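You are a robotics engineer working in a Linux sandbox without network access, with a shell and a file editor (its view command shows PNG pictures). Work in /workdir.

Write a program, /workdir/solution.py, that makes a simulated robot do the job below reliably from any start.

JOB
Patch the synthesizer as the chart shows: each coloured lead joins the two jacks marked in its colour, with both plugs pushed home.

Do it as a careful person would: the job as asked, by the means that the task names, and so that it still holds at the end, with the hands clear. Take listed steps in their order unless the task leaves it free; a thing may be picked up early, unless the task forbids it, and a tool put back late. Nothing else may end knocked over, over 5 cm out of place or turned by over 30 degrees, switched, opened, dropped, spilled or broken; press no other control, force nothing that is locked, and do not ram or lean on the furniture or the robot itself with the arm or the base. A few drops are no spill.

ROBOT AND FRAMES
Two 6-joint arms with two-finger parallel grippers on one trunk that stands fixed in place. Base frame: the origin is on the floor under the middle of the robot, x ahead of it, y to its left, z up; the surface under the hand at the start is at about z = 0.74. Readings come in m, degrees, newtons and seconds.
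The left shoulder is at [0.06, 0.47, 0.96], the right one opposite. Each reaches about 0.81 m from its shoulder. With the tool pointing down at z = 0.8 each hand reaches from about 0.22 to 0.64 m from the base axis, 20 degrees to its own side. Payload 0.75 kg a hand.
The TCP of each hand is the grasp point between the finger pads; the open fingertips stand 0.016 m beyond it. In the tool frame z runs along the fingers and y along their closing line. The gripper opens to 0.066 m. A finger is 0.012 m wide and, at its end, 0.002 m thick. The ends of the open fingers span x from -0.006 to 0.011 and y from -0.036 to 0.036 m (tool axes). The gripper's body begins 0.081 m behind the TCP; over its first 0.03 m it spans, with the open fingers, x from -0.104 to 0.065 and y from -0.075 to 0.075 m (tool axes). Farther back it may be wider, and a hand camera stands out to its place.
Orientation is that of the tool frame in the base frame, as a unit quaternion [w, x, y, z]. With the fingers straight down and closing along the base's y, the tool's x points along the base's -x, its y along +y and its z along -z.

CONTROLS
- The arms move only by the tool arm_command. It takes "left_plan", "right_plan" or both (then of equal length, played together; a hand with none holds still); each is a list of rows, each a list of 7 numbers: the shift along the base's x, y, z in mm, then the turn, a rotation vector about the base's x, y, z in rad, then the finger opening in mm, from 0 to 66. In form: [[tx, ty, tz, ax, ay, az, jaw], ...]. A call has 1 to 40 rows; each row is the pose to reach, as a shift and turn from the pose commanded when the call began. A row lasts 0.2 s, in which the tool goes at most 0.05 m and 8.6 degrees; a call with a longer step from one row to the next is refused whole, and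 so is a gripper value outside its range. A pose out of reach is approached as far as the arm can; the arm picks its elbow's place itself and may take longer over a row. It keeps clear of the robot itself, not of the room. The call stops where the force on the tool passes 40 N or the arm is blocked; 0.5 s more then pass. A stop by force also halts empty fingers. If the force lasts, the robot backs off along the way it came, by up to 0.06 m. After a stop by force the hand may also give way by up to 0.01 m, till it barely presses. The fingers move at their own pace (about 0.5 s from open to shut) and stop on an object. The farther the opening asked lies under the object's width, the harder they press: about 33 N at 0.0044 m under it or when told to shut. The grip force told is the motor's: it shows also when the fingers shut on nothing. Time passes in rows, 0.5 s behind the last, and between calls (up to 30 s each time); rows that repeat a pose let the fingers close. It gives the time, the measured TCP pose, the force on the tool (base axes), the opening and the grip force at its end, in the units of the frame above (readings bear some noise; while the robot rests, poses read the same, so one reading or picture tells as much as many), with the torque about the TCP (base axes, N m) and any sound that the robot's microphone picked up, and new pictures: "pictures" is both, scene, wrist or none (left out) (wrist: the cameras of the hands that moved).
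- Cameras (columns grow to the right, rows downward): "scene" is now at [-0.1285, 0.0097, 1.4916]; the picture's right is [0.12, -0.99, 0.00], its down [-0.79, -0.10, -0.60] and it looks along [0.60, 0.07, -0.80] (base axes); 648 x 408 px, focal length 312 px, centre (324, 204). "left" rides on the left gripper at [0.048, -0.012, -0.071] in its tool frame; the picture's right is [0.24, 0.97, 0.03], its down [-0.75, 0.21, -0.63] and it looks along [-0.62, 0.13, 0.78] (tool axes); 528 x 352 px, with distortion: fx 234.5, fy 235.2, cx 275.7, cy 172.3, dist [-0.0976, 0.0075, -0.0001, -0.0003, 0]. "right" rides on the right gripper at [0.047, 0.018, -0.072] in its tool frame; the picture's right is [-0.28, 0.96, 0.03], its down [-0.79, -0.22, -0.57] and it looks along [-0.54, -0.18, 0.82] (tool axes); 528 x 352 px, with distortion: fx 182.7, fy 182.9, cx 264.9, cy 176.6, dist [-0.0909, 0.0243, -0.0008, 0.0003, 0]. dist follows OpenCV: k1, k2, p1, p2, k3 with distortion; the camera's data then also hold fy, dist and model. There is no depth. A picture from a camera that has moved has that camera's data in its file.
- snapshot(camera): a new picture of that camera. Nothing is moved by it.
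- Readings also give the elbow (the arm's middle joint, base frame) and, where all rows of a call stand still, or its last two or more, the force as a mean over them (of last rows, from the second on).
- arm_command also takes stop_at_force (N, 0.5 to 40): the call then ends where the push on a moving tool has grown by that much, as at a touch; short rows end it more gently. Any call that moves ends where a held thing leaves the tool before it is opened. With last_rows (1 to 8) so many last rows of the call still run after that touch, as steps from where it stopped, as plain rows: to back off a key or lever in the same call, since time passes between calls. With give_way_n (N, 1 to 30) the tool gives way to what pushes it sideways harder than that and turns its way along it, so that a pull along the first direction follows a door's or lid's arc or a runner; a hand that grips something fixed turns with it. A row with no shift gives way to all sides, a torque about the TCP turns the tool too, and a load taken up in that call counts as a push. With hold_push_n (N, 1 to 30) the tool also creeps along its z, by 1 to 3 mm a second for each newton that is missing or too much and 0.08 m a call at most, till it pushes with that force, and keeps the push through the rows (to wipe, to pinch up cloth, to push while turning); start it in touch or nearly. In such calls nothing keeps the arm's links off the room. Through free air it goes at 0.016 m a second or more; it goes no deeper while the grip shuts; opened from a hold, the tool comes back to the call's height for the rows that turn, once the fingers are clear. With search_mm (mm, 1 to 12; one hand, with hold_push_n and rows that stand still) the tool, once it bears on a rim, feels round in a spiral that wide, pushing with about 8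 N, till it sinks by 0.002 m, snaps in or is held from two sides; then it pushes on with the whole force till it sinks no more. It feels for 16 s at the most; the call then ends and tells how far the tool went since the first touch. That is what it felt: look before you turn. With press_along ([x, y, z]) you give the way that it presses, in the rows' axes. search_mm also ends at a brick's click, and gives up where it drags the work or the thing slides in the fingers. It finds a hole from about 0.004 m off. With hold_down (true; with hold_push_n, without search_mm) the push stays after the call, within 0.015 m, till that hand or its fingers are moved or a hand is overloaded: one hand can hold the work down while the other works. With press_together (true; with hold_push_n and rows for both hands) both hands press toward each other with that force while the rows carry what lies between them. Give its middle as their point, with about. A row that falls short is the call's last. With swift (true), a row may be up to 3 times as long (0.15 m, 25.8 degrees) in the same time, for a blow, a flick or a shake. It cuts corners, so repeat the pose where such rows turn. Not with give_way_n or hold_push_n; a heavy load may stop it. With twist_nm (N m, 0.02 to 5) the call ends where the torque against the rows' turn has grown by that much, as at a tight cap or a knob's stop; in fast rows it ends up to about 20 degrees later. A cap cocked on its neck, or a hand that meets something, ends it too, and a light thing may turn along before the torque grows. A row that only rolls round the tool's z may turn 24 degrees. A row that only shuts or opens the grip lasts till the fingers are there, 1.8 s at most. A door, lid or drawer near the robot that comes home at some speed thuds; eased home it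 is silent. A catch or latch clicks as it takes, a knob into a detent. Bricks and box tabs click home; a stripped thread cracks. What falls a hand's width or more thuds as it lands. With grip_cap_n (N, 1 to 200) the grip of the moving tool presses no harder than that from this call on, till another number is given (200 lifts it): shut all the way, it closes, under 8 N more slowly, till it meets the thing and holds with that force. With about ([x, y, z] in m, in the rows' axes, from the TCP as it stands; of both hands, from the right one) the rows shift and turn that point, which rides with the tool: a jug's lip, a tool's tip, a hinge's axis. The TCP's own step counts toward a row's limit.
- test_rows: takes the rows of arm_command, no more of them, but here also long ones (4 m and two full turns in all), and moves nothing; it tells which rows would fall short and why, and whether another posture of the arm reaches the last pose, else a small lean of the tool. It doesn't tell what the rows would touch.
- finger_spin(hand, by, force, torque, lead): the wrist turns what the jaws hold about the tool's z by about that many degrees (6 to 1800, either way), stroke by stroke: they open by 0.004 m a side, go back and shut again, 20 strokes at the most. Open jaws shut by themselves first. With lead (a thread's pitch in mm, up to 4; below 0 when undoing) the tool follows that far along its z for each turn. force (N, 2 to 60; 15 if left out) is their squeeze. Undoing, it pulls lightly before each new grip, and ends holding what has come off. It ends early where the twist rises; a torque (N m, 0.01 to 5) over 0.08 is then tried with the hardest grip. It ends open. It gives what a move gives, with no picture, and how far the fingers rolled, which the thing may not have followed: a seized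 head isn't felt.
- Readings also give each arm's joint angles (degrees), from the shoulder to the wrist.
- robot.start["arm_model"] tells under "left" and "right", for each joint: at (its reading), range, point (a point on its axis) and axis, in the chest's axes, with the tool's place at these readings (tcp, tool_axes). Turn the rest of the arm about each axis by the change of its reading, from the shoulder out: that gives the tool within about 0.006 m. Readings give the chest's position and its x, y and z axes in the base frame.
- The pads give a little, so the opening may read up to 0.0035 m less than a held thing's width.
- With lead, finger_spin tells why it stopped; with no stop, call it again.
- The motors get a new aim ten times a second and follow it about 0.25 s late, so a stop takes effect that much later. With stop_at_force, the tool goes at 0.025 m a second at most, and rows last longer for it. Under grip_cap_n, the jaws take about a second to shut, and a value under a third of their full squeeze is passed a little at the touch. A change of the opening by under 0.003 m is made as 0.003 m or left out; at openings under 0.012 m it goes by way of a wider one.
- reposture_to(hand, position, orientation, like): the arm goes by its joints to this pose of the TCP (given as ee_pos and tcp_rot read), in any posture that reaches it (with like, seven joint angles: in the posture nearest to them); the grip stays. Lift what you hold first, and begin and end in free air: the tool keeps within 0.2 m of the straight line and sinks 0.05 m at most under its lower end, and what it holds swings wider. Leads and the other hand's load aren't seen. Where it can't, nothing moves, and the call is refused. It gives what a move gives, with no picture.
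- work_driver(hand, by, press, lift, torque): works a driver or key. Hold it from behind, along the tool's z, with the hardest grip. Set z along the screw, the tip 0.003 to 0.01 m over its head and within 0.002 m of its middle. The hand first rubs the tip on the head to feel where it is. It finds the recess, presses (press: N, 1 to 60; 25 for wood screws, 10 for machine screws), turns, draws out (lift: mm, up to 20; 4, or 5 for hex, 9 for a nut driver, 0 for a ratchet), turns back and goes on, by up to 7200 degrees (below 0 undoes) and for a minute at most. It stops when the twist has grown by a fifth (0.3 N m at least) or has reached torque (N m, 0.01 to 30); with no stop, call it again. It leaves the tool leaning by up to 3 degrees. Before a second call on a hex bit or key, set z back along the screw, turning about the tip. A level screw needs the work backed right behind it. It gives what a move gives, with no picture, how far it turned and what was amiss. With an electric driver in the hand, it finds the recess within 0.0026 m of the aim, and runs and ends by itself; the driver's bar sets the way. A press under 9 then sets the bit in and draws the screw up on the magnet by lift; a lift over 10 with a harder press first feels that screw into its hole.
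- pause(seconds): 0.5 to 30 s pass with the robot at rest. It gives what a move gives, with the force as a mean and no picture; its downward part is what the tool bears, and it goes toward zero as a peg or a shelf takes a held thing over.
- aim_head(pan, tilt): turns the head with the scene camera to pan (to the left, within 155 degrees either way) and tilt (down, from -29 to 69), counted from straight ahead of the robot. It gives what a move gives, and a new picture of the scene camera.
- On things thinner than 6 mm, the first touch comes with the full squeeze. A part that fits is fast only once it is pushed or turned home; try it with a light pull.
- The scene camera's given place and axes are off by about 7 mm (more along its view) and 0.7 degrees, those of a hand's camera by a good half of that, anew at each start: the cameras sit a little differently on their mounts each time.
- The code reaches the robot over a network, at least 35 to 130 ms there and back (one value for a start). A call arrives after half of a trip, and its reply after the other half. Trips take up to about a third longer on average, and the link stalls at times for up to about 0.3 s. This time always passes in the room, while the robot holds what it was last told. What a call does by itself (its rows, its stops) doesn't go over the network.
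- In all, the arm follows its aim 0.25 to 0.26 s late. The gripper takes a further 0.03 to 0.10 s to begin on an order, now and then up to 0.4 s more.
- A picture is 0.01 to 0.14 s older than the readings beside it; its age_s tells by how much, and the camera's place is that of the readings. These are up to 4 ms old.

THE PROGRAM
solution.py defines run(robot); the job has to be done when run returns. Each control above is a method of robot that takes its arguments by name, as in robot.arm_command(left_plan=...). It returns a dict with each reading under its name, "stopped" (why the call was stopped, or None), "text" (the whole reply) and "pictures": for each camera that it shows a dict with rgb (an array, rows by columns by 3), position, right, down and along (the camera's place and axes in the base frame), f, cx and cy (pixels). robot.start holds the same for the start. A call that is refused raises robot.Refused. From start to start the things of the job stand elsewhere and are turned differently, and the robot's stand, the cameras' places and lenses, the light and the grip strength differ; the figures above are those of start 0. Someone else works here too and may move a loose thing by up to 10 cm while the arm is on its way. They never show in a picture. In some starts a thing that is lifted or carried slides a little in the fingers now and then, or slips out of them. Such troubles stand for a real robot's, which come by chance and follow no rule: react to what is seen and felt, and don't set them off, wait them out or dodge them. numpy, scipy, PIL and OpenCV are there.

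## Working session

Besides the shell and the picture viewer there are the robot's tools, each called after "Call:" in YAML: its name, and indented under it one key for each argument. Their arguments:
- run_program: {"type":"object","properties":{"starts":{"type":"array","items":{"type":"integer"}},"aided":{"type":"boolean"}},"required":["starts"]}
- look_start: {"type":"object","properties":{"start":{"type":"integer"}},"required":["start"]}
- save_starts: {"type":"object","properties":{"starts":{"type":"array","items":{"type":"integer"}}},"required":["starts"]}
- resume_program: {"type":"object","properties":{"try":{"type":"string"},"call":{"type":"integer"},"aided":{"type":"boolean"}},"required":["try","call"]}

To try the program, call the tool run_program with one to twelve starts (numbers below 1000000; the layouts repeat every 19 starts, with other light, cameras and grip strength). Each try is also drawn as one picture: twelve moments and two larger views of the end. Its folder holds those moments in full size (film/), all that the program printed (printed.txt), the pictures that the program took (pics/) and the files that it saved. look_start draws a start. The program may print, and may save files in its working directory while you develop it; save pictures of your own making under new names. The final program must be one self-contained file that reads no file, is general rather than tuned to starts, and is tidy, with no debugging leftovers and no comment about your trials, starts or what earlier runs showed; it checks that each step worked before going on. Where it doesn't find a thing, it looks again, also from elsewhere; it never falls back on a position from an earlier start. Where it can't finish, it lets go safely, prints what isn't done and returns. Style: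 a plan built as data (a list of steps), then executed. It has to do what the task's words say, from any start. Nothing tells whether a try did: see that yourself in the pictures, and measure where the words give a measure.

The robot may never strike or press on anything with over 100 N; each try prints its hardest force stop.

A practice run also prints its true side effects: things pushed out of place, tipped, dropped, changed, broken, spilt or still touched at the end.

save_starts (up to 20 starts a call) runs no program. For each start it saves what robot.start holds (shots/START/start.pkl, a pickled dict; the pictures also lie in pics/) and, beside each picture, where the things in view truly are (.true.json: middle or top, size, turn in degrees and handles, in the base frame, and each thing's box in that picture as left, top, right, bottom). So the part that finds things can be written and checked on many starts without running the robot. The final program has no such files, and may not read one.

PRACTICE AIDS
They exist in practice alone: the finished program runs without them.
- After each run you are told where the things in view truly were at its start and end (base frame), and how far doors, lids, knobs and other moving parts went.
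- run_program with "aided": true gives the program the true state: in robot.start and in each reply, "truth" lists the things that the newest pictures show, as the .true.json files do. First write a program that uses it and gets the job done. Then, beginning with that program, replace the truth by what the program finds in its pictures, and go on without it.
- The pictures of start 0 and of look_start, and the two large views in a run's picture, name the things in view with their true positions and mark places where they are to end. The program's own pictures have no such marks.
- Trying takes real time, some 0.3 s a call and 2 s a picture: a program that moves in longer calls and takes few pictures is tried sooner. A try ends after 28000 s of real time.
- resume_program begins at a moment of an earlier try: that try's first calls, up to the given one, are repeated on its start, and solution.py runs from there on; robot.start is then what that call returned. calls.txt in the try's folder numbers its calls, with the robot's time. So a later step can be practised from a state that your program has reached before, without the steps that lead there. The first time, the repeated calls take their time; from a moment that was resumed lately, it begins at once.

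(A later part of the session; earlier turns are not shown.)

```bash
cd /workdir && cat src/room.py src/pick.py
```

```text
# ---------------------------------------------------------------------------------------------- keeping clear

def finger_balls():
    """Balls that fill a shut finger: x, y, z, radius."""
    balls = []
    for back in (0.001, 0.005, 0.011, 0.019, 0.03, 0.044, 0.06):
        radius = 0.001 + 0.125 * back
        for x in np.linspace(-0.002 - 0.535 * back + radius, 0.008 + 0.293 * back - radius, 3):
            balls.append((x, 0.25 * back, 0.016 - back, radius))
    return np.array(balls)


FINGER = finger_balls()
ROUGH_FINGER = np.array([(3, 2, 8, 8), (0, 7, -12, 16), (-4, 14, -45, 28)]) / 1000
HAND = np.array([(49, 0, -72, 22), (30, 0, -95, 20), (-45, 0, -108, 24), (-82, 0, -107, 29), (0, 0, -135, 35),
                 (0, 0, -170, 32)] + [(0, y, -100, 27) for y in (-54, -18, 18, 54)]) / 1000
CROSSBAR = -0.115 * UP
PLUG_BALLS = np.array([(0, 0, -19, 6.6), (0, 0, -6, 6.6), (0, 0, 11, 3), (0, 0, 25, 3)]) / 1000
PLATFORM_EDGE, PLATFORM_TOP, WALLS = 0.20, 0.835, 0.66
CABLE_BEND, ARCH_HEIGHT = 0.022, 0.065


def arm_balls(arm, q, jaw, rough):
    """Centres, radii and wished clearances of balls that fill an arm from the elbow on; if rough, with its plug."""
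    elbow, wrist, tool = arm.kin.chain(q)
    finger, hand = (ROUGH_FINGER if rough else FINGER) + [0, jaw / 2000, 0, 0], HAND.copy()
    hand[:2, 1] = arm.mount[1, 3]
    local = np.vstack([finger, finger * [1, -1, 1, 1], hand])
    if rough and arm.hold:
        local = np.vstack([local, np.column_stack([apply(arm.held, PLUG_BALLS[:, :3]), PLUG_BALLS[:, 3]])])
    forearm = wrist[:, None] + np.linspace(0, 0.8, 5)[:, None] * (elbow - wrist)[:, None]
    wished = np.clip(0.0025 - 0.11 * local[:, 2], 0.001, 0.015)
    return np.hstack([apply(tool, local[:, :3]), forearm]), np.r_[local[:, 3], [0.038] * 5], np.r_[wished, [0.015] * 5]


def hanging(plug, size):
    """Points along a lead that hangs from a plug; the last two are the other plug's front face and tip."""
    tail = -plug[..., :3, 2]
    along = np.r_[0.02, 0.045, 0.07, 0.1, 0.14, 0.18, 0.22, 0.26, CABLE_LENGTH + np.cumsum([0, TAIL_LENGTH, PIN_LENGTH]) * size]
    first = np.arccos(np.clip(-tail[..., 2:], -1, 1))
    angle = 4 * np.arctan(np.tan(first / 4) * np.exp(-along / CABLE_BEND))
    out = 2 * CABLE_BEND * (np.sin(first / 2) - np.sin(angle / 2))
    drop = along - 2 * CABLE_BEND * (np.cos(angle / 2) - np.cos(first / 2))
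    return (apply(plug, -UP * TAIL_LENGTH * size)[..., None, :]
            + out[..., None] * unit(tail * LEVEL)[..., None, :] - drop[..., None] * UP)


def slack(plug, mate, size):
    """How much cable is to spare between the two plugs of a lead."""
    chord = apply(mate, -UP * TAIL_LENGTH * size) - apply(plug, -UP * TAIL_LENGTH * size)
    bends = sum(1 - np.sqrt(0.501 - 0.5 * dot(unit(chord), axis)) for axis in (plug[..., :3, 2], -mate[..., :3, 2]))
    return CABLE_LENGTH - length(chord) - 2 * CABLE_BEND * bends


def spanning(plug, mate, size):
    """Points between which the cable runs from one held plug to the other: taut, and sagging."""
    share = np.linspace(0.1, 0.9, 7)[:, None]
    first, last = (apply(end, -UP * (TAIL_LENGTH * size + CABLE_BEND))[..., None, :] for end in (plug, mate))
    taut = first + share * (last - first)
    return np.hstack([taut, taut - UP * share * (1 - share) * np.sqrt(np.maximum(slack(plug, mate, size), 0))[:, None, None]])


def least_share(points, radii, wished, others, other_radii, other_wished):
    """The least clearance between two sets of balls, as a share of the wished one."""
    squares = dot(points, points)[..., None] + dot(others, others)[:, None] - 2 * points @ others.swapaxes(1, 2)
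    return ((np.sqrt(np.abs(squares)) - np.add.outer(radii, other_radii)) / np.add.outer(wished, other_wished)).min(axis=(1, 2))


def nearness(share):
    """The cost of a clearance that is this share of the wished one."""
    return 4 * np.clip(1 - share, 0, 1) ** 2 + 25 * np.log1p(np.maximum(0.3 - share, 0))


class Room:
    """The synthesizer with the plugs in it, the chart and the table."""

    def __init__(self, panel, size):
        self.panel, self.size = panel, size
        self.chart, self.chart_size = None, 1.0
        self.lead = None          # the colour at hand
        self.seated = {}          # jack: colour
        self.loose = set()        # jacks whose plugs did not snap home
        self.tries = Counter()    # jack: failed tries

    @property
    def anchor(self):
        """The jack that holds one end of the lead at hand, while its other end is still out."""
        jacks = [jack for jack, colour in self.seated.items() if colour == self.lead]
        return jacks[0] if len(jacks) == 1 else None

    @property
    def table(self):
        return self.panel[2, 3] - CASE_HEIGHT * self.size

    @property
    def jacks(self):
        return apply(self.panel, JACKS * self.size)

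    def home(self, jack, forward=0.0):
        """The pose of a plug that is pushed home."""
        return pose(leaning(forward, 0), self.jacks[jack])

    def from_plugs(self, points):
        """Level distance from points to the nearest seated plug."""
        if not self.seated:
            return np.ones(points.shape[:-1])
        places, points = self.jacks[list(self.seated), :2], points[..., :2]
        return np.sqrt(np.abs(dot(points, points) + (dot(places, places) - 2 * points @ places.T).min(axis=-1)))

    def chart_gap(self, points):
        return box_gap(apply(inverse(self.chart), points) / self.chart_size, [0, -CHART_SIDE, -0.1], [CHART_HEIGHT, CHART_SIDE, 0])

    def gap(self, points):
        """Distance from points to the nearest hard thing but the table."""
        local = apply(inverse(self.panel), points) / self.size
        case = box_gap(local, [CASE_FRONT, -CASE_SIDE, -1], [CASE_BACK, CASE_SIDE, 0])
        knobs = box_gap(local, KNOBS[-1] - [0.01, 0.01, 1], KNOBS[0] + [0.01, 0.01, 0.02])
        plugs = box_gap(np.stack([self.from_plugs(points) / self.size, local[..., 2]], -1), -1, [BODY_RADIUS, 0.03])
        chart, platform = self.chart_gap(points), box_gap(points[..., ::2], -1, [PLATFORM_EDGE, PLATFORM_TOP])
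        return np.min([self.size * np.min([case, knobs, plugs], axis=0), chart, platform, WALLS - np.abs(points[..., 1])], axis=0)

    def arch_gap(self, points):
        """Distance from points to the space that the cables of the seated plugs may fill."""
        return np.maximum(self.from_plugs(points) - 0.04, points[..., 2] - self.panel[2, 3] - ARCH_HEIGHT * self.size)

    def shows_table(self, eye, points, panel_too):
        """Which points on the table are not hidden from an eye by the chart (or the synthesizer)."""
        def crossing(plane, size):
            start, ends = apply(inverse(plane), eye), apply(inverse(plane), points)
            return (start + (ends - start) * start[2] / (start[2] - ends[..., 2:]))[..., :2] / size

        clear = box_gap(crossing(self.chart, self.chart_size), [0, -CHART_SIDE], [CHART_HEIGHT, CHART_SIDE]) > 0.003
        case = box_gap(crossing(self.panel, self.size), [CASE_FRONT - 0.03, -CASE_SIDE], [CASE_BACK, CASE_SIDE]) < 0
        return clear & ~(case & panel_too)


def arm_crowding(room, arm, q, jaw, wary=0.0):
    """How near rows of joint angles bring an arm to its limits and to things; `wary` (m) wishes more room."""
    points, radii, wished = arm_balls(arm, q, jaw, wary)
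    gaps = np.minimum(room.gap(points), points[..., 2] - room.table) - radii
    bulk = slice(0 if wary else 2 * len(FINGER), None)
    return (arm.kin.strain(q) + nearness((gaps / (wished + wary)).min(axis=1))
            + excess((radii[bulk] - room.arch_gap(points[:, bulk])).max(axis=1), -wary / 2, 0.025))


def crowding(rig, postures, jaws=None, wary=0.0, fixed=None):
    """The same for postures {arm: joint angles}, with the lead and with the other arm, which stays (or is at `fixed`)."""
    room, cost, shapes, tools = rig.room, 0.0, {}, {}
    for arm in rig.arms:
        q = np.atleast_2d(postures.get(arm, arm.q if fixed is None else fixed))
        jaw = (jaws or {}).get(arm, max(arm.jaw, arm.opening * 1000))
        points, radii, wished = arm_balls(arm, q, jaw, wary)
        shapes[arm], tools[arm] = (points, radii, wished + 0.001 + wary / 2), arm.kin.forward(q)
        if arm in postures:
            cost = cost + arm_crowding(room, arm, q, jaw, wary)
    if np.min(length(shapes[rig.arms[0]][0][:, 0] - shapes[rig.arms[1]][0][:, 0])) < 0.45:
        cost = cost + nearness(least_share(*shapes[rig.arms[0]], *shapes[rig.arms[1]]))
    plugs = {arm: tools[arm] @ arm.held for arm in rig.arms if arm.hold}
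    ends = list(plugs.values()) + ([] if room.anchor is None else [room.home(room.anchor)])
    if len(ends) > 1:
        cable = spanning(*ends[:2], room.size)
        snag = sum(excess(-length(cable - apply(tools[arm], arm.mount[:3, 3])[:, None]).min(axis=1), -0.075, 0.015) for arm in rig.arms)
        return cost + snag + excess(-slack(*ends[:2], room.size), -0.025, 0.02)
    for arm, plug in plugs.items():
        lead = hanging(plug, room.size)
        lead[..., 2] = np.maximum(lead[..., 2], room.table)
        gaps, cable = np.minimum(room.gap(lead), room.arch_gap(lead)).min(axis=1), lead[:, :None if wary else -3]
        cost = cost + (arm in postures) * np.log1p(excess(-gaps, -0.02 - wary / 2, 0.012))
        cost = cost + 0.3 * nearness(least_share(cable, [CABLE_RADIUS], [0.008], *shapes[rig.other(arm)]))
    return cost


def travel(rig, goals, speed=0.2):
    """Take arms to joint angles {arm: angles} together, on a curve that keeps clear of things."""
    arms, share = list(goals), np.linspace(0, 1, 19)[1:, None]
    bows = np.hstack([3 * share * (1 - share) ** 2, 3 * share ** 2 * (1 - share)])

    def curves(values):
        bulges = values.reshape(-1, len(arms), 2, 6)
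        return {arm: arm.q + share * (goals[arm] - arm.q) + bows @ bulges[:, i] for i, arm in enumerate(arms)}

    def along(values, wary=0.02):
        return crowding(rig, {arm: q.reshape(-1, 6) for arm, q in curves(values).items()}, wary=wary).reshape(len(values), -1)

    values = np.zeros(12 * len(arms))
    costs = along(values[None])[0]
    if np.any(costs > 1 + np.maximum(costs[0] * (1 - 4 * share[:, 0] ** 2), costs[-1] * (1 - 4 * (1 - share[:, 0]) ** 2))):
        values = minimise(lambda v: along(v).mean(axis=1) + 0.25 * dot(v, v), values, [0.3] * len(values), 150, 7)[0]
        if along(values[None], 0.0).max() > 20 + crowding(rig, {arm: arm.q for arm in arms})[0]:
            raise Trouble("there is no clear way for the %s arm" % arms[0].hand)
    rig.move({arm: q[0] for arm, q in curves(values[None]).items()}, speed)
    rig.check_holds()


def nearby(rig, arm, tool, play):
    """Joint angles for a tool pose, or for one about `play` (m) from it that is easier to reach."""
    spread = np.repeat([12 * play, play], 3)

    def cost(v):
        q = arm.kin.solve(nudged(tool, v))
        return arm_crowding(rig.room, arm, q, arm.jaw) + 4 * length(v / spread) ** 2 + length(q - arm.q) ** 2

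    return arm.kin.solve(nudged(tool, minimise(cost, np.zeros(6), spread, 200, 6)[0]))


def shed_cable(rig, arm):
    """Tip a hand about the place where a cable pulls on it, so that the cable slides off."""
    tool = arm.tool
    force, moment = (np.array(rig.reply[arm.hand + name]) @ tool[:3, :3] for name in ("_force", "_moment"))
    outward = unit(np.cross(UP, moment - np.cross(CROSSBAR, force)))
    hook = apply(tool, CROSSBAR + 0.06 * outward)

    def postures(v):
        return arm.kin.solve(pose(turn(v[..., :3]), hook + v[..., 3:] - UP * 0.01) @ shifted(tool, -hook))

    def cost(v):
        return (crowding(rig, {arm: postures(v)}, wary=0.01) + arm.kin.strain(postures(v / 2)) + (length(v[:, 3:]) / 0.01) ** 2
                + 40 * (1 + (turn(v[:, :3]) @ tool[:3, :3] @ outward)[:, 2]) ** 2 + length(postures(v) - arm.q) ** 2)

    values = minimise(cost, np.zeros(6), [0.5, 0.5, 0.2, 0.01, 0.01, 0.01])[0]
    rig.move({arm: postures(np.outer([0, 0.25, 0.5, 0.75, 1], values))}, 0.08, free=False)


def withdraw(rig, arm, steps):
    """Raise a hand step by step, feeling whether a cable has hooked on it."""
    free = 0
    for _ in range(4 * steps):
        goal = nearby(rig, arm, shifted(arm.tool, 0.028 * unit(UP - arm.tool[:3, 2] * LEVEL * 0.8)), 0.003)
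        rig.move({arm: [goal]}, 0.08, free=False)
        free += 1
        if (arm.kin.forward(goal) - arm.tool)[2, 3] > 0.008 and rig.reply[arm.hand + "_force"][2] < -6:
            shed_cable(rig, arm)
            free = 0
        elif free == steps:
            return
    raise Trouble("a cable holds the %s hand back" % arm.hand)


def parked(arm):
    return arm.kin.solve(pose(leaning(-0.2 * arm.side, 0.35), [0.37, 0.42 * arm.side, 1.12]))


# ---------------------------------------------------------------------------------------------- picking a plug up

# Ways to hold a plug: where along it, how far beyond the TCP, the opening before (mm) and the width held.
Hold = namedtuple("Hold", "station depth jaw width")
BY_PIN = Hold(0.020, 0.009, 38.0, 2 * PIN_RADIUS)      # to hand it over
BY_BODY = Hold(-0.013, 0.009, 28.0, 2 * BODY_RADIUS)   # crosswise, as it is lifted from the table
READY = Hold(-0.016, 0.009, 28.0, 2 * BODY_RADIUS)     # along the fingers, to plug it in
Pick = namedtuple("Pick", "cost arm hold plug tool entry jaw")
SCAN_SPOTS = [(x, y * side) for x, y in ((0.04, 0.28), (-0.12, 0.28), (0.2, 0.3), (0.0, 0.09), (-0.13, 0.09), (0.16, 0.1))
              for side in (1, -1)]


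def grasp(plug, hold, slant, short=0.0):
    """The tool pose for a hold from the plug's x side, fingers `slant` off its axis, stopping `short` of it."""
    axes = about(Y, -slant)
    return plug @ pose(axes, vector(short, 0, hold.station) - axes @ [0.002, 0, hold.depth])


def centred(held, hold):
    """A plug's pose in the tool's frame once the fingers have drawn it into their middle plane."""
    axes = about(Y, np.arctan2(held[0, 2], held[2, 2]))
    return pose(axes, apply(held, UP * hold.station) * [1, 0, 1] - axes[:, 2] * hold.station)


def close_on(rig, arm, hold, plug, away):
    """Shut the fingers on a plug; if they miss it, draw back along `away`."""
    rig.grip(arm, 0)
    if not arm.grips(hold):
        rig.grip(arm, 1000 * hold.width + 10)
        rig.go(arm, shifted(arm.tool, away * 0.05))
        raise Trouble("the %s hand missed the plug" % arm.hand)
    arm.hold, arm.held = hold, centred(inverse(arm.tool) @ plug, hold)


def let_go(rig, arm, jaw):
    arm.hold = None
    rig.grip(arm, jaw)


def overlook(rig):
    """Take the arms aside and see from the head where the synthesizer and the chart are now."""
    room = rig.room
    travel(rig, {arm: parked(arm) for arm in rig.arms})
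    view = rig.look_round()
    panel, _, score = find_panel(view, room.panel[2, 3], [room.size])
    if score > 0.35 and length(apply(panel, JACKS) - apply(room.panel, JACKS)).max() > 0.01:
        room.panel = panel
    seen = sight_panel(view, room.panel, room.size, (0.01, 0.01))
    if seen and len(seen[1]) >= 6:
        was, now = room.jacks[seen[1]], view.on_plane(seen[2], room.panel[:3, 3])
        arms, others = was - was.mean(axis=0), now - now.mean(axis=0)
        spin = about(Z, np.cross(arms, others)[:, 2].sum() / dot(arms, others).sum())
        room.panel = pose(spin, now.mean(axis=0) - spin @ was.mean(axis=0)) @ room.panel
    chart, size, score = find_chart(view, rig.head_tint, room.table)
    if score > 0.45:
        room.chart, room.chart_size = chart, size


def thick_spots(room, shot, centre, reach, least, off_panel):
    """Places as high as a lying plug where a shot shows the lead's colour as thick as a plug, the plainest first."""
    step = 0.002
    points = centre * LEVEL + sheet(np.arange(-reach[0], reach[0], step), np.arange(-reach[1], reach[1], step),
                                    room.table + BODY_RADIUS * room.size)
    top = sample(shot.like, shot.view.project(points)) * (shot.view.depth(points) > 0)
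    top = cv2.morphologyEx(top, cv2.MORPH_TOPHAT, np.ones((18, 18)))
    strength = cv2.GaussianBlur(top, (0, 0), 0.004 / step) - cv2.GaussianBlur(top, (0, 0), 0.013 / step)
    strength *= room.shows_table(shot.view.eye, points, off_panel)
    if room.anchor is not None:
        strength *= length(np.cross(unit(points - shot.view.eye), apply(room.home(room.anchor), BODY_MIDDLE) - shot.view.eye)) > 0.014
    peaks = (strength >= cv2.dilate(strength, np.ones((7, 7)))) & (strength > least)
    return points[peaks][np.argsort(-strength[peaks])]


def raised_spots(room, shots, centre):
    """Places at any height where all shots show the lead's colour as thick as a plug, the plainest first."""
    steps = np.arange(-0.11, 0.11, 0.003)
    points = centre * LEVEL + vector(steps[:, None, None], steps[:, None], room.table + np.arange(0.006, 0.15, 0.003))
    radii = np.array([sample(cv2.distanceTransform(np.uint8(shot.like > 0.45), cv2.DIST_L2, 5), shot.view.project(points))
                      * shot.view.depth(points) / shot.view.f[0] for shot in shots]) / (BODY_RADIUS * room.size)
    least = radii.min(axis=0)
    peaks = (least >= maximum_filter(least, 5)) & (least > 0.55) & (radii.max(axis=0) < 1.6)
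    spots = points[peaks][np.argsort(np.abs(least[peaks] - 1))]
    return spots[room.chart_gap(spots) > 0.005]


def loose_plugs(room, shots, centre):
    """The plugs that the shots show near a place, as [(pose, score)], best first."""
    dice, found = np.random.default_rng(0), []

    def fit(spot, axes, spread):
        if all(length(apply(plug, BODY_MIDDLE) - spot) > 0.007 for plug, score in found if score > 0.65):
            points = spot + axes * BODY_LENGTH * 0.55 + dice.normal(size=axes.shape) * spread[:1:-1] * 1.3
            best = np.argmax(np.mean([shot.scores(points, axes) for shot in shots], axis=0))
            plug = find_plug(shots, pose(frame(axes[best], UP), points[best]), spread)[0]
            scores = [shot.merits(plug[None, :3, 3], plug[None, :3, 2], strict=True) for shot in shots]
            if room.anchor is None or length(apply(plug, BODY_MIDDLE) - apply(room.home(room.anchor), BODY_MIDDLE)) > 0.015:
                found.append((plug, np.mean(scores) - (0.5 * np.std(scores) + 0.03) * (spread is not LYING)))

    for shot in shots:
        for spot in thick_spots(room, shot, centre, (0.13, 0.13), 0.33, True)[:6]:
            fit(spot, heading(dice.uniform(0, 7, 500)), LYING)
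    if all(score < 0.75 for _, score in found):
        for spot in raised_spots(room, shots, centre)[:10]:
            fit(spot, unit(dice.normal(size=(3000, 3))), np.array([0.2, 0.2, 0.003, 0.003, 0.003]))
    found.sort(key=lambda entry: -entry[1])
    return [entry for i, entry in enumerate(found) if entry[1] > 0.4 and all(
        length(apply(entry[0], BODY_MIDDLE) - apply(better[0], BODY_MIDDLE)) > 0.011 for better in found[:i])]


def view_spot(rig, arm, spot, colour, aside):
    """A close shot of a place, from `aside` (rad) of the line to the arm's shoulder."""
    outward = bearing(spot - arm.kin.shoulder)
    eye = spot + 0.19 * unit(UP - 0.42 * heading(outward + aside))

    def tools(v):
        axes = turn(v[..., :3] * LEVEL) @ leaning(v[..., 2], 0)
        return pose(axes, spot - axes[..., 2] * v[..., 3:])

    def cost(v):
        return (crowding(rig, {arm: arm.kin.solve(tools(v))}, wary=0.02) + (v[:, 2] - outward) ** 2
                + (length(apply(tools(v), arm.mount[:3, 3]) - eye) / 0.025) ** 2)

    arm.jaw = WIDE
    travel(rig, {arm: arm.kin.solve(tools(feasible(cost, [0, 0, outward, 0.115], [0.25, 0.25, 0.4, 0.015], 200)))})
    return rig.shot(arm, colour, favour=1)


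def feasible(cost, centres, spread, count=600, rounds=8):
    values, least = minimise(cost, centres, spread, count, rounds)
    if least > 60:
        raise Trouble("no posture of the arms was found")
    return values


def plan_picks(rig, arm, hold, plug, shots):
    """Ways for an arm to take a loose plug: straight down, or down where it is thin and then along it, parting its neighbours."""
    usual, thin = [1.4, 0, 0, 0, 0.0015], [(station - hold.station, 12.5) for station in (0.018, -0.042)]
    clutter = [(shot.view, shot.tint.likeness(shot.image, None)) for shot in shots]

    def tools(v):
        slant, roll, twist, along, short = v.T
        pivot = UP * hold.station
        return grasp(plug @ pose(about(Z, roll) @ about(X, twist), pivot + vector(0, 0, along)) @ pose(position=-pivot), hold, slant, short)

    def cost(v):
        def crowded(along, short, opening):
            return crowding(rig, {arm: arm.kin.solve(tools(v + [0, 0, 0, along, short]))}, {arm: opening})

        landing = apply(tools(v + [0, 0, 0, entry, 0]), tread)
        litter = np.min([sample(image, view.project(landing), 1) for view, image in clutter], axis=0)
        return (np.maximum(crowded(0, 0, max(jaw, 1000 * hold.width + 6)), crowded(entry, 0, jaw) + 1.5 if entry else 0)
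                + 0.5 * crowded(entry, 0.045, hold.jaw) + 15 * litter.mean(axis=1) + 1.5 * (jaw < 13)
                + np.sum(((v - usual) / [0.45, 0.15, 0.03 if entry else 0.3, 0.003, 0.0015]) ** 2, axis=1))

    for entry, jaw in [(0, 1000 * hold.width + 10)] + [way for way in thin if abs(way[0]) < 0.04]:
        tread = sheet(np.linspace(-0.004, 0.01, 5), np.outer([-1, 1], jaw / 2000 + np.array([-0.001, 0.001, 0.003])).ravel(),
                      hold.depth + 0.002).reshape(-1, 3)
        values, least = minimise(cost, usual, [0.4, 0.15, 0.03 if entry else 0.3, 0.002, 0.001], 300)
        yield Pick(least, arm, hold, plug, tools(values), entry, jaw)
        if least < 3:
            return


def search_lead(rig, colour, worker):
    """Look for a loose plug of a lead, first where the head sees its colour, and choose how to take it."""
    room, best, seen = rig.room, None, []
    shot = Shot(rig.scene, rig.head_tint, colour, room.size)
    spots = list(thick_spots(room, shot, vector(0.53, 0, 0), (0.34, 0.6), 0.22, colour == "white")[:4])
    for number, spot in enumerate(spots + [apply(room.panel, vector(x, y, 0.007 - CASE_HEIGHT)) for x, y in SCAN_SPOTS]):
        if best and best.cost < (8 if number < len(spots) else 40):
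            break
        on_top = rig.scene.on_plane(rig.scene.project(spot), room.panel[:3, 3]) if number < len(spots) else spot + UP * CASE_HEIGHT
        spot = on_top if room.gap(on_top) < 0.008 else spot
        if any(length(spot - other) < 0.05 for other in seen):
            continue
        seen.append(spot)
        looker = min(rig.arms, key=lambda arm: length(spot - arm.kin.shoulder))
        if length(rig.other(looker).tool[:3, 3] - spot) < 0.35:
            travel(rig, {rig.other(looker): parked(rig.other(looker))})
        shots = [view_spot(rig, looker, spot, colour, aside) for aside in (-0.8, 0.8)]
        for plug, score in loose_plugs(room, shots, spot)[:2]:
            for arm in [arm for arm in rig.arms if length(plug[:3, 3] - arm.kin.shoulder) < 0.78]:
                for pick in plan_picks(rig, arm, BY_BODY if arm is worker else BY_PIN, plug, shots):
                    pick = pick._replace(cost=pick.cost + excess(-score, -0.8, 0.08) + 2 * (arm is worker))
                    best = pick if best is None or pick.cost < best.cost else best
    if best is None or best.cost > 80:
        raise Trouble("no %s plug was found that can be picked up" % colour)
    return best


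def pick_up(rig, colour, worker):
    """Lift a loose plug of a lead: the working hand takes its body, the other hand its pin."""
    overlook(rig)
    _, arm, hold, plug, tool, entry, jaw = search_lead(rig, colour, worker)
    if length(rig.other(arm).tool[:3, 3] - plug[:3, 3]) < 0.35:
        travel(rig, {rig.other(arm): parked(rig.other(arm))})
    relative, away = inverse(plug) @ tool, unit(np.cross(tool[:3, 1], plug[:3, 2]))
    arm.jaw = hold.jaw + 6
    travel(rig, {arm: arm.kin.solve(shifted(tool, away * 0.045))})
    for short in (0.03, 0.014):
        rig.go(arm, shifted(plug @ relative, away * short))
        plug, scores = find_plug([rig.shot(arm, colour)], plug, [0.02, 0.05, 0.0007, 0.002, 0.002])
        if scores[0] < 0.4:
            raise Trouble("the %s plug is no longer where it was seen" % colour)
    arm.jaw, landing = jaw, shifted(plug @ relative, plug[:3, 2] * entry)
    rig.go(arm, shifted(landing, away * 0.014))
    rig.go(arm, landing, speed=0.03, free=False)
    if abs(entry) > 0.005:
        rig.grip(arm, 1000 * hold.width + 7)
        rig.go(arm, plug @ relative, speed=0.03, free=False)
    if dot((arm.tool - plug @ relative)[:3, 3], away) > 0.006:
        rig.grip(arm, arm.jaw + 14)
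        rig.go(arm, shifted(arm.tool, away * 0.045))
        raise Trouble("something lies in the way of the %s plug" % colour)
    close_on(rig, arm, hold, plug, away)
    rig.go(arm, shifted(arm.tool, away * 0.045))
    if rig.room.anchor is None:    # straight up, the lead slips out from under its neighbours and does not drag them
        rig.move({arm: [nearby(rig, arm, shifted(arm.tool, UP * height), 0.05) for height in (0.12, 0.24, 0.35)]}, 0.15)


def put_down(rig, arm):
    """Lay the held plug on the table beside the synthesizer, or on the panel if its lead is plugged in there."""
    room = rig.room
    spot = apply(room.panel, [0.03, 0.3 * arm.side, -0.03]) if room.anchor is None else room.jacks[room.anchor] + [-0.07, 0, 0.06]
    tool = pose(leaning(bearing(spot - arm.kin.shoulder), 0.4), spot)
    for height in (0.35, 0.17, 0.0) if room.anchor is None else (0.0,):
        travel(rig, {arm: nearby(rig, arm, shifted(tool, UP * height), 0.04), rig.other(arm): parked(rig.other(arm))}, 0.15)
    let_go(rig, arm, WIDE)
    withdraw(rig, arm, 3)
```

```bash
cd /workdir && cat src/hand.py src/plan.py
```

```text
# ---------------------------------------------------------------------------------------------- from hand to hand

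PIN_SLANT = 1.25
PIVOT = -0.008 * UP    # the point about which a plug turns between the fingertips
BLOOM = 1.02           # so much larger a plug looks between the dark fingers


def upright(values):
    """Plug poses from place, lean about x and y, and the heading of the hand that holds it."""
    return pose(turn(values[..., 3:6] * LEVEL) @ leaning(values[..., 5], 0), values[..., :3])


def rolled(plug, angle):
    return plug @ pose(about(Z, -angle))


def dangling(arm, place):
    """A plug that hangs straight down, for an arm that comes to it from its shoulder."""
    return pose(leaning(bearing(place - arm.kin.shoulder), 0), place)


def holding(arm, plug):
    """Joint angles that bring the held plug to a pose."""
    return arm.kin.solve(plug @ inverse(arm.held))


def droop(room, plug):
    """How plainly the cable leaves a plug away from the hand on its x side, from -1 to 1."""
    pull = -UP if room.anchor is None else unit(unit((room.jacks[room.anchor] - plug[..., :3, 3]) * LEVEL) * 0.5 - UP)
    return -dot(pull, plug[..., :3, 0])


def ill_hung(room, ends):
    """The cost of a lead's end hanging other than just clear of the panel, or where it might fall off the table."""
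    local = apply(inverse(room.panel), ends)
    return excess(-local[:, 0], 0.04, 0.04) + excess(-ends[:, 0], -0.38, 0.04) + ((local[:, 2] - 0.12) / 0.02) ** 2


def see_plug(rig, arm, colour, shots, guess, spread, slack, part=WHOLE):
    """Add a new shot to the earlier ones, and fit the plug to them all."""
    shots.insert(0, rig.shot(arm, colour, part))
    plug, scores = find_plug(shots, guess, spread, slack)
    if scores[0] < 0.35:
        raise Trouble("the %s hand does not see the %s plug" % (arm.hand, colour))
    return plug


def take(rig, arm, hold, slant, plug):
    rig.go(arm, grasp(plug, hold, slant, 0.015), grasp(plug, hold, slant), speed=0.04)
    close_on(rig, arm, hold, plug, plug[:3, 0])


def plan_meeting(rig, giver, hold, slant):
    """Where a hand takes a plug over: the plug's pose as the giver holds it, as the taker will, and the slant."""
    room, taker = rig.room, rig.other(giver)
    freedom = 0.02 if hold is READY else 0.25

    def cost(v):
        given = upright(v)
        taken = rolled(given, v[:, 6] - v[:, 5])
        postures = {giver: holding(giver, given), taker: taker.kin.solve(grasp(taken, hold, v[:, 7]))}
        before = {giver: postures[giver], taker: taker.kin.solve(grasp(taken, hold, v[:, 7], 0.06))}
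        total = (crowding(rig, postures, {giver: 1000 * giver.hold.width + 10, taker: hold.jaw}) + taker.kin.strain(before[taker])
                 + giver.kin.strain(holding(giver, given @ pose(position=[0.04, 0, 0]))) + ((v[:, 7] - slant) / freedom) ** 2
                 + excess(-droop(room, given), -0.1, 0.1) + excess(-droop(room, taken), -0.15, 0.1) * (hold is READY)
                 + excess(np.cos(v[:, 6] - v[:, 5]), -0.3, 0.15) + excess(-np.cos(v[:, 6] - v[:, 5]), 0.8, 0.2) * (hold is READY)
                 + dot(v[:, 3:5], v[:, 3:5]) * (hold is READY))
        if room.anchor is not None:
            return total + excess(slack(given, room.home(room.anchor), room.size), 0.06, 0.03)
        return total + ill_hung(room, hanging(given, room.size)[:, -2])

    place = meeting_place(room, taker.side)
    leans = [(0, 0.2)] if hold is READY else [(0, 0.3), (0, 1.2), (0.8 * giver.side, 0.5)]
    values = feasible(cost, [[*place, *lean, -giver.side * a, giver.side * (2.1 - a), slant] for lean in leans for a in (0.6, 1.4)],
                      [0.05, 0.06, 0.03, 0.2, 0.2, 0.4, 0.4, freedom], 800, 14)
    return upright(values), rolled(upright(values), values[6] - values[5]), values[7]


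def see_held(rig, arm, colour, doubt=0.002):
    """Where a hand sees its own plug in the fingers, which is unsure by `doubt` along the plug, and how far it has slid."""
    shot = Shot(rig.look(arm).at(arm.mount), arm.tint, colour, rig.room.size * BLOOM, OWN, KNOWN)
    held, scores = find_plug([shot], centred(arm.held, arm.hold), [0.002, 0.015, 0.002, 0.001, doubt])
    if scores[0] < 0.25:
        return arm.held, np.inf
    sight, change = unit(held[:3, 3] - shot.view.eye), apply(held, PIVOT) - apply(arm.held, PIVOT)
    weights = held[:3, :3] * [1, 1, 0.002 / doubt]
    back = dot(sight @ weights, change @ weights) / (1.5 + length(sight @ weights) ** 2)
    return shifted(held, -sight * back), abs(np.cross(sight, change)[1])


def see_slant(rig, arm, colour, doubt):
    """A hand's own camera cannot tell how its plug slants, but the other hand's can."""
    guess = arm.tool @ arm.held
    plug, scores = find_plug([rig.shot(rig.other(arm), colour, FRONT_ONLY)], guess, [doubt, 0.003, 0.003, 0.003, 0.003])
    if scores[0] > 0.45:
        arm.held = arm.held @ pose(about(Y, np.arcsin(dot(plug[:3, 2], guess[:3, 0]))), PIVOT) @ pose(position=-PIVOT)
    arm.held, slid = see_held(rig, arm, colour, 0.025 * doubt)
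    station = apply(inverse(arm.held), UP * READY.depth)[2]
    if not ((slid < 1 or scores[0] > 0.45) and 0.1 < arm.held[0, 2] < 0.68 and abs(station - READY.station) < 0.007):
        arm.hold = BY_BODY


def meeting_place(room, side):
    return [0.4, 0.1 * side, 1.2] if room.anchor is None else room.jacks[room.anchor] + [-0.16, 0, 0.15]


def show_plug(rig, arm, colour):
    """Hold a plug that may have turned in the fingers before the other hand's camera."""
    helper = rig.other(arm)
    beside = pose(position=[-0.01, -0.04 * np.sign(helper.mount[1, 3]) * bool(helper.hold), 0])

    def postures(v):
        tool = grasp(rolled(upright(v), v[..., 6] - v[..., 5]), BY_PIN, v[..., 7], 0.055) @ beside
        return {arm: holding(arm, upright(v)), helper: helper.kin.solve(tool)}

    def cost(v):
        return (crowding(rig, postures(v), wary=0.01) + (np.cos(v[:, 6] - v[:, 5]) / 0.3 + 1) ** 2
                + ((v[:, 7] - PIN_SLANT) / 0.3) ** 2 + 5 * dot(v[:, 3:5], v[:, 3:5]))

    helper.jaw = 0.0 if helper.hold else WIDE
    travel(rig, postures(feasible(cost, [*meeting_place(rig.room, 0), 0, 0, -arm.side, arm.side, PIN_SLANT],
                                  [0.05, 0.06, 0.03, 0.2, 0.2, 0.4, 0.4, 0.2], 600, 12)), 0.15)
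    see_slant(rig, arm, colour, 0.25)


def hand_over(rig, giver, colour, hold, slant):
    """Pass the plug that one hand holds to the other hand."""
    taker = rig.other(giver)
    given, taken, slant = plan_meeting(rig, giver, hold, slant)
    taker.jaw, shots, offering = hold.jaw + 16, [], holding(giver, given)
    travel(rig, {giver: offering, taker: side_view(rig, taker, taken, hold, slant, 0.06, offering)}, 0.15)
    rig.call("pause", seconds=0.5)
    plug = see_plug(rig, taker, colour, shots, taken, [0.2, 0.2, 0.007, 0.007, 0.007], 0.0005, WHOLE if hold is READY else ENDS_ONLY)
    taker.jaw = hold.jaw
    rig.go(taker, grasp(plug, hold, slant, 0.05), grasp(plug, hold, slant, 0.025))
    take(rig, taker, hold, slant, see_plug(rig, taker, colour, shots, plug, [0.1, 0.1, 0.004, 0.004, 0.004], 0.0005))
    let_go(rig, giver, 1000 * giver.hold.width + 10)
    rig.go(giver, shifted(giver.tool, given[:3, 0] * 0.025))
    giver.jaw = WIDE if hold is READY else giver.jaw
    rig.go(giver, shifted(giver.tool, given[:3, 0] * 0.015))
    if hold is READY:
        see_slant(rig, taker, colour, 0.08)


def plan_catch(rig, arm, plug):
    """How an arm best takes a dangling plug by its pin: the plug's pose rolled to suit, and the slant."""
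    def cost(v):
        near, far = (arm.kin.solve(grasp(rolled(plug, v[:, 0]), BY_PIN, v[:, 1], short)) for short in (0, 0.05))
        return (crowding(rig, {arm: near}, {arm: BY_PIN.jaw}) + arm.kin.strain(far) + ((v[:, 1] - PIN_SLANT) / 0.2) ** 2
                + 0.3 * length(far - arm.q) + (wrap(v[:, 0] + aside) / 0.4) ** 2)

    aside = bearing(-plug[:3, 0]) - bearing(plug[:3, 3] - arm.kin.shoulder)
    roll, slant = feasible(cost, [0, PIN_SLANT], [0.6, 0.15], 200, 5)
    return rolled(plug, roll), slant


def side_view(rig, arm, plug, hold, slant, short, fixed=None):
    """Joint angles from which an arm sees a plug from another side than it will take it from."""
    rolls = np.array([-0.6, -0.45, -0.3, 0.3, 0.45, 0.6])
    postures = arm.kin.solve(grasp(rolled(plug, rolls), hold, slant, short))
    return postures[np.argmin(crowding(rig, {arm: postures}, wary=0.01, fixed=fixed) - 4 * np.abs(rolls))]


def watch_swing(rig, arm, colour, plug):
    """A dangling plug's pose amid its swing, and how far it swings toward the hand and away."""
    seen, phases = [], []
    for _ in range(4):
        phases.append(rig.call("pause", seconds=0.65)["time"] * np.sqrt(9.81 / CABLE_LENGTH))
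        seen.append(see_plug(rig, arm, colour, [], plug, [0.04, 0.06, 0.008, 0.008, 0.002], 0.001))
    terms = np.vstack([vector(1, np.cos(phases), np.sin(phases)), 0.1 * np.eye(3)[1:]])
    waves = np.linalg.lstsq(terms, np.vstack([apply(inverse(plug), np.array(seen)[:, :3, 3]), np.zeros((2, 3))]))[0]
    return pose(frame(np.mean(seen, axis=0)[:3, 2], plug[:3, 0]), apply(plug, waves[0])), length(waves[1:, 0])


def catch_other_end(rig, worker, colour):
    """While the working hand holds one plug up, the other hand takes the dangling one by its pin."""
    helper, shots = rig.other(worker), []
    plug, slant = plan_catch(rig, helper, dangling(helper, hanging(worker.tool @ worker.held, rig.room.size)[-2]))
    helper.jaw = WIDE
    travel(rig, {helper: side_view(rig, helper, shifted(plug, UP * 0.07), BY_PIN, 0.9, 0.08)})
    plug = see_plug(rig, helper, colour, shots, plug, [0.15, 0.15, 0.025, 0.025, 0.015], 0.004)
    for short in (0.05, 0.025):
        plug, slant = plan_catch(rig, helper, plug)
        travel(rig, {helper: helper.kin.solve(grasp(plug, BY_PIN, slant, short))}, 0.1)
        plug = see_plug(rig, helper, colour, shots, plug, [0.15, 0.15, 0.008, 0.008, 0.006], 0.004)
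    for _ in range(6):
        plug, swing = watch_swing(rig, helper, colour, plug)
        if swing < 0.004:
            break
    helper.jaw = BY_PIN.jaw
    take(rig, helper, BY_PIN, slant, shifted(plug, plug[:3, 0] * 0.0015))


# ---------------------------------------------------------------------------------------------- the plan

Step = namedtuple("Step", "colour jacks side")    # join these jacks with this lead, its loop lying toward `side`


def loop_points(jacks):
    """Where on the panel the cable between two jacks comes down, and its heading: across them, toward the knobs."""
    first, second = JACKS[list(jacks)]
    along = unit(second - first) * np.sign(second[1] - first[1] + 1e-6)
    across = np.cross(along, UP)
    angles = np.linspace(0.6, np.pi - 0.6, 30)[:, None]
    return (first + second) / 2 + along * np.cos(angles) * length(second - first) / 2 + across * np.sin(angles) * 0.11, bearing(across)


def make_plan(pairs):
    """The steps, in the order in which the cables lie least across jacks that are still to be used."""
    def cover(earlier, later):
        gaps = length(loop_points(pairs[earlier])[0][:, None] - JACKS[list(pairs[later])]).min(axis=0)
        return np.sum(np.exp(-gaps / 0.02))

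    covers = {(a, b): cover(a, b) for a in pairs for b in pairs}
    orders = {frozenset(): (0.0, [])}
    for _ in pairs:
        longer = {}
        for done, (cost, order) in orders.items():
            for colour in pairs.keys() - done:
                option = cost + sum(covers[earlier, colour] for earlier in order), order + [colour]
                longer[done | {colour}] = min(option, longer.get(done | {colour}, option))
        orders = longer
    return [Step(colour, pairs[colour], float(loop_points(pairs[colour])[1])) for colour in orders[frozenset(pairs)][1]]


def assign(rig, step):
    """The arm that does a step's plugging, and its jacks in their order, each with the side that the cable is to fall to."""
    room, side = rig.room, bearing(rig.room.panel[:3, 0]) + step.side

    def tasks(arm):
        jacks = sorted(step.jacks, key=lambda jack: dot(room.jacks[jack], heading(side - arm.side * np.pi / 2)))
        return list(zip(jacks, (0.3 * side - 0.7 * arm.side, 0.8 * side - 0.1 * arm.side)))

    worker = min(rig.arms, key=lambda arm: sum(plan_seating(rig, arm, *task)[1] for task in tasks(arm)))
    return worker, tasks(worker)


def advance(rig, step, worker, tasks, failures):
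    """The next action that a step needs, going by what the hands hold, and its arguments."""
    helper, tasks = rig.other(worker), [(jack, side) for jack, side in tasks if jack not in rig.room.seated]
    if worker.hold is READY and len(tasks) == 2 and not helper.hold and failures[catch_other_end] < 4:
        return catch_other_end, worker, step.colour
    if worker.hold is READY:
        return plug_in, worker, step.colour, *tasks[0]
    if worker.hold and helper.hold:
        return let_go, worker, WIDE
    if helper.hold:
        return hand_over, helper, step.colour, READY, plan_seating(rig, worker, *tasks[0])[0][1]
    if worker.hold:
        return hand_over, worker, step.colour, BY_PIN, PIN_SLANT
    return pick_up, step.colour, worker


def attempt(action, *arguments):
    """Do an action, and tell whether it worked."""
    try:
        action(*arguments)
    except Trouble as trouble:
        print("Trouble:", trouble)
        return False
    return True


def recover(rig):
    """After a trouble: note what the hands still hold, and take them back into free air."""
    for arm in rig.arms:
        if arm.hold and not arm.grips(arm.hold):
            attempt(let_go, rig, arm, 25)
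        if arm.tool[2, 3] < rig.room.panel[2, 3] + 0.1 or not arm.aim_known:
            attempt(withdraw, rig, arm, 2)
        attempt(rig.fix_aim, arm)


def empty_hands(rig):
    if all(arm.hold for arm in rig.arms):
        attempt(let_go, rig, min(rig.arms, key=lambda arm: arm.tool[2, 3]), WIDE)
    for arm in rig.arms:
        if arm.hold and not attempt(put_down, rig, arm):
            attempt(let_go, rig, arm, WIDE)
            recover(rig)


def carry_out(rig, step):
    """Work on a step until both its plugs are in, or too much has gone wrong."""
    rig.room.lead, failures, (worker, tasks) = step.colour, Counter(), assign(rig, step)
    while sum(failures.values()) < 12 and failures[pick_up] < 4 and not all(jack in rig.room.seated for jack in step.jacks):
        action, *arguments = advance(rig, step, worker, tasks, failures)
        if not (attempt(action, rig, *arguments) and attempt(rig.check_holds)):
            failures[action] += 1
            recover(rig)
            if action is hand_over and failures[action] % 3 == 0:
                empty_hands(rig)
    empty_hands(rig)


def run(robot):
    rig, plan = Rig(robot), []
    try:
        survey_room(rig)
        plan = make_plan(study_chart(rig))
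    except Trouble as trouble:
        print("Not done: no lead is patched, as", trouble)
    for step in plan + plan:    # the second round takes up what the first had to leave
        carry_out(rig, step)
    if plan and not attempt(travel, rig, {arm: parked(arm) for arm in rig.arms}):
        recover(rig)
    for step in plan:
        if any(jack not in rig.room.seated or jack in rig.room.loose for jack in step.jacks):
            print("Not done: the %s lead is not home in both its jacks" % step.colour)
```

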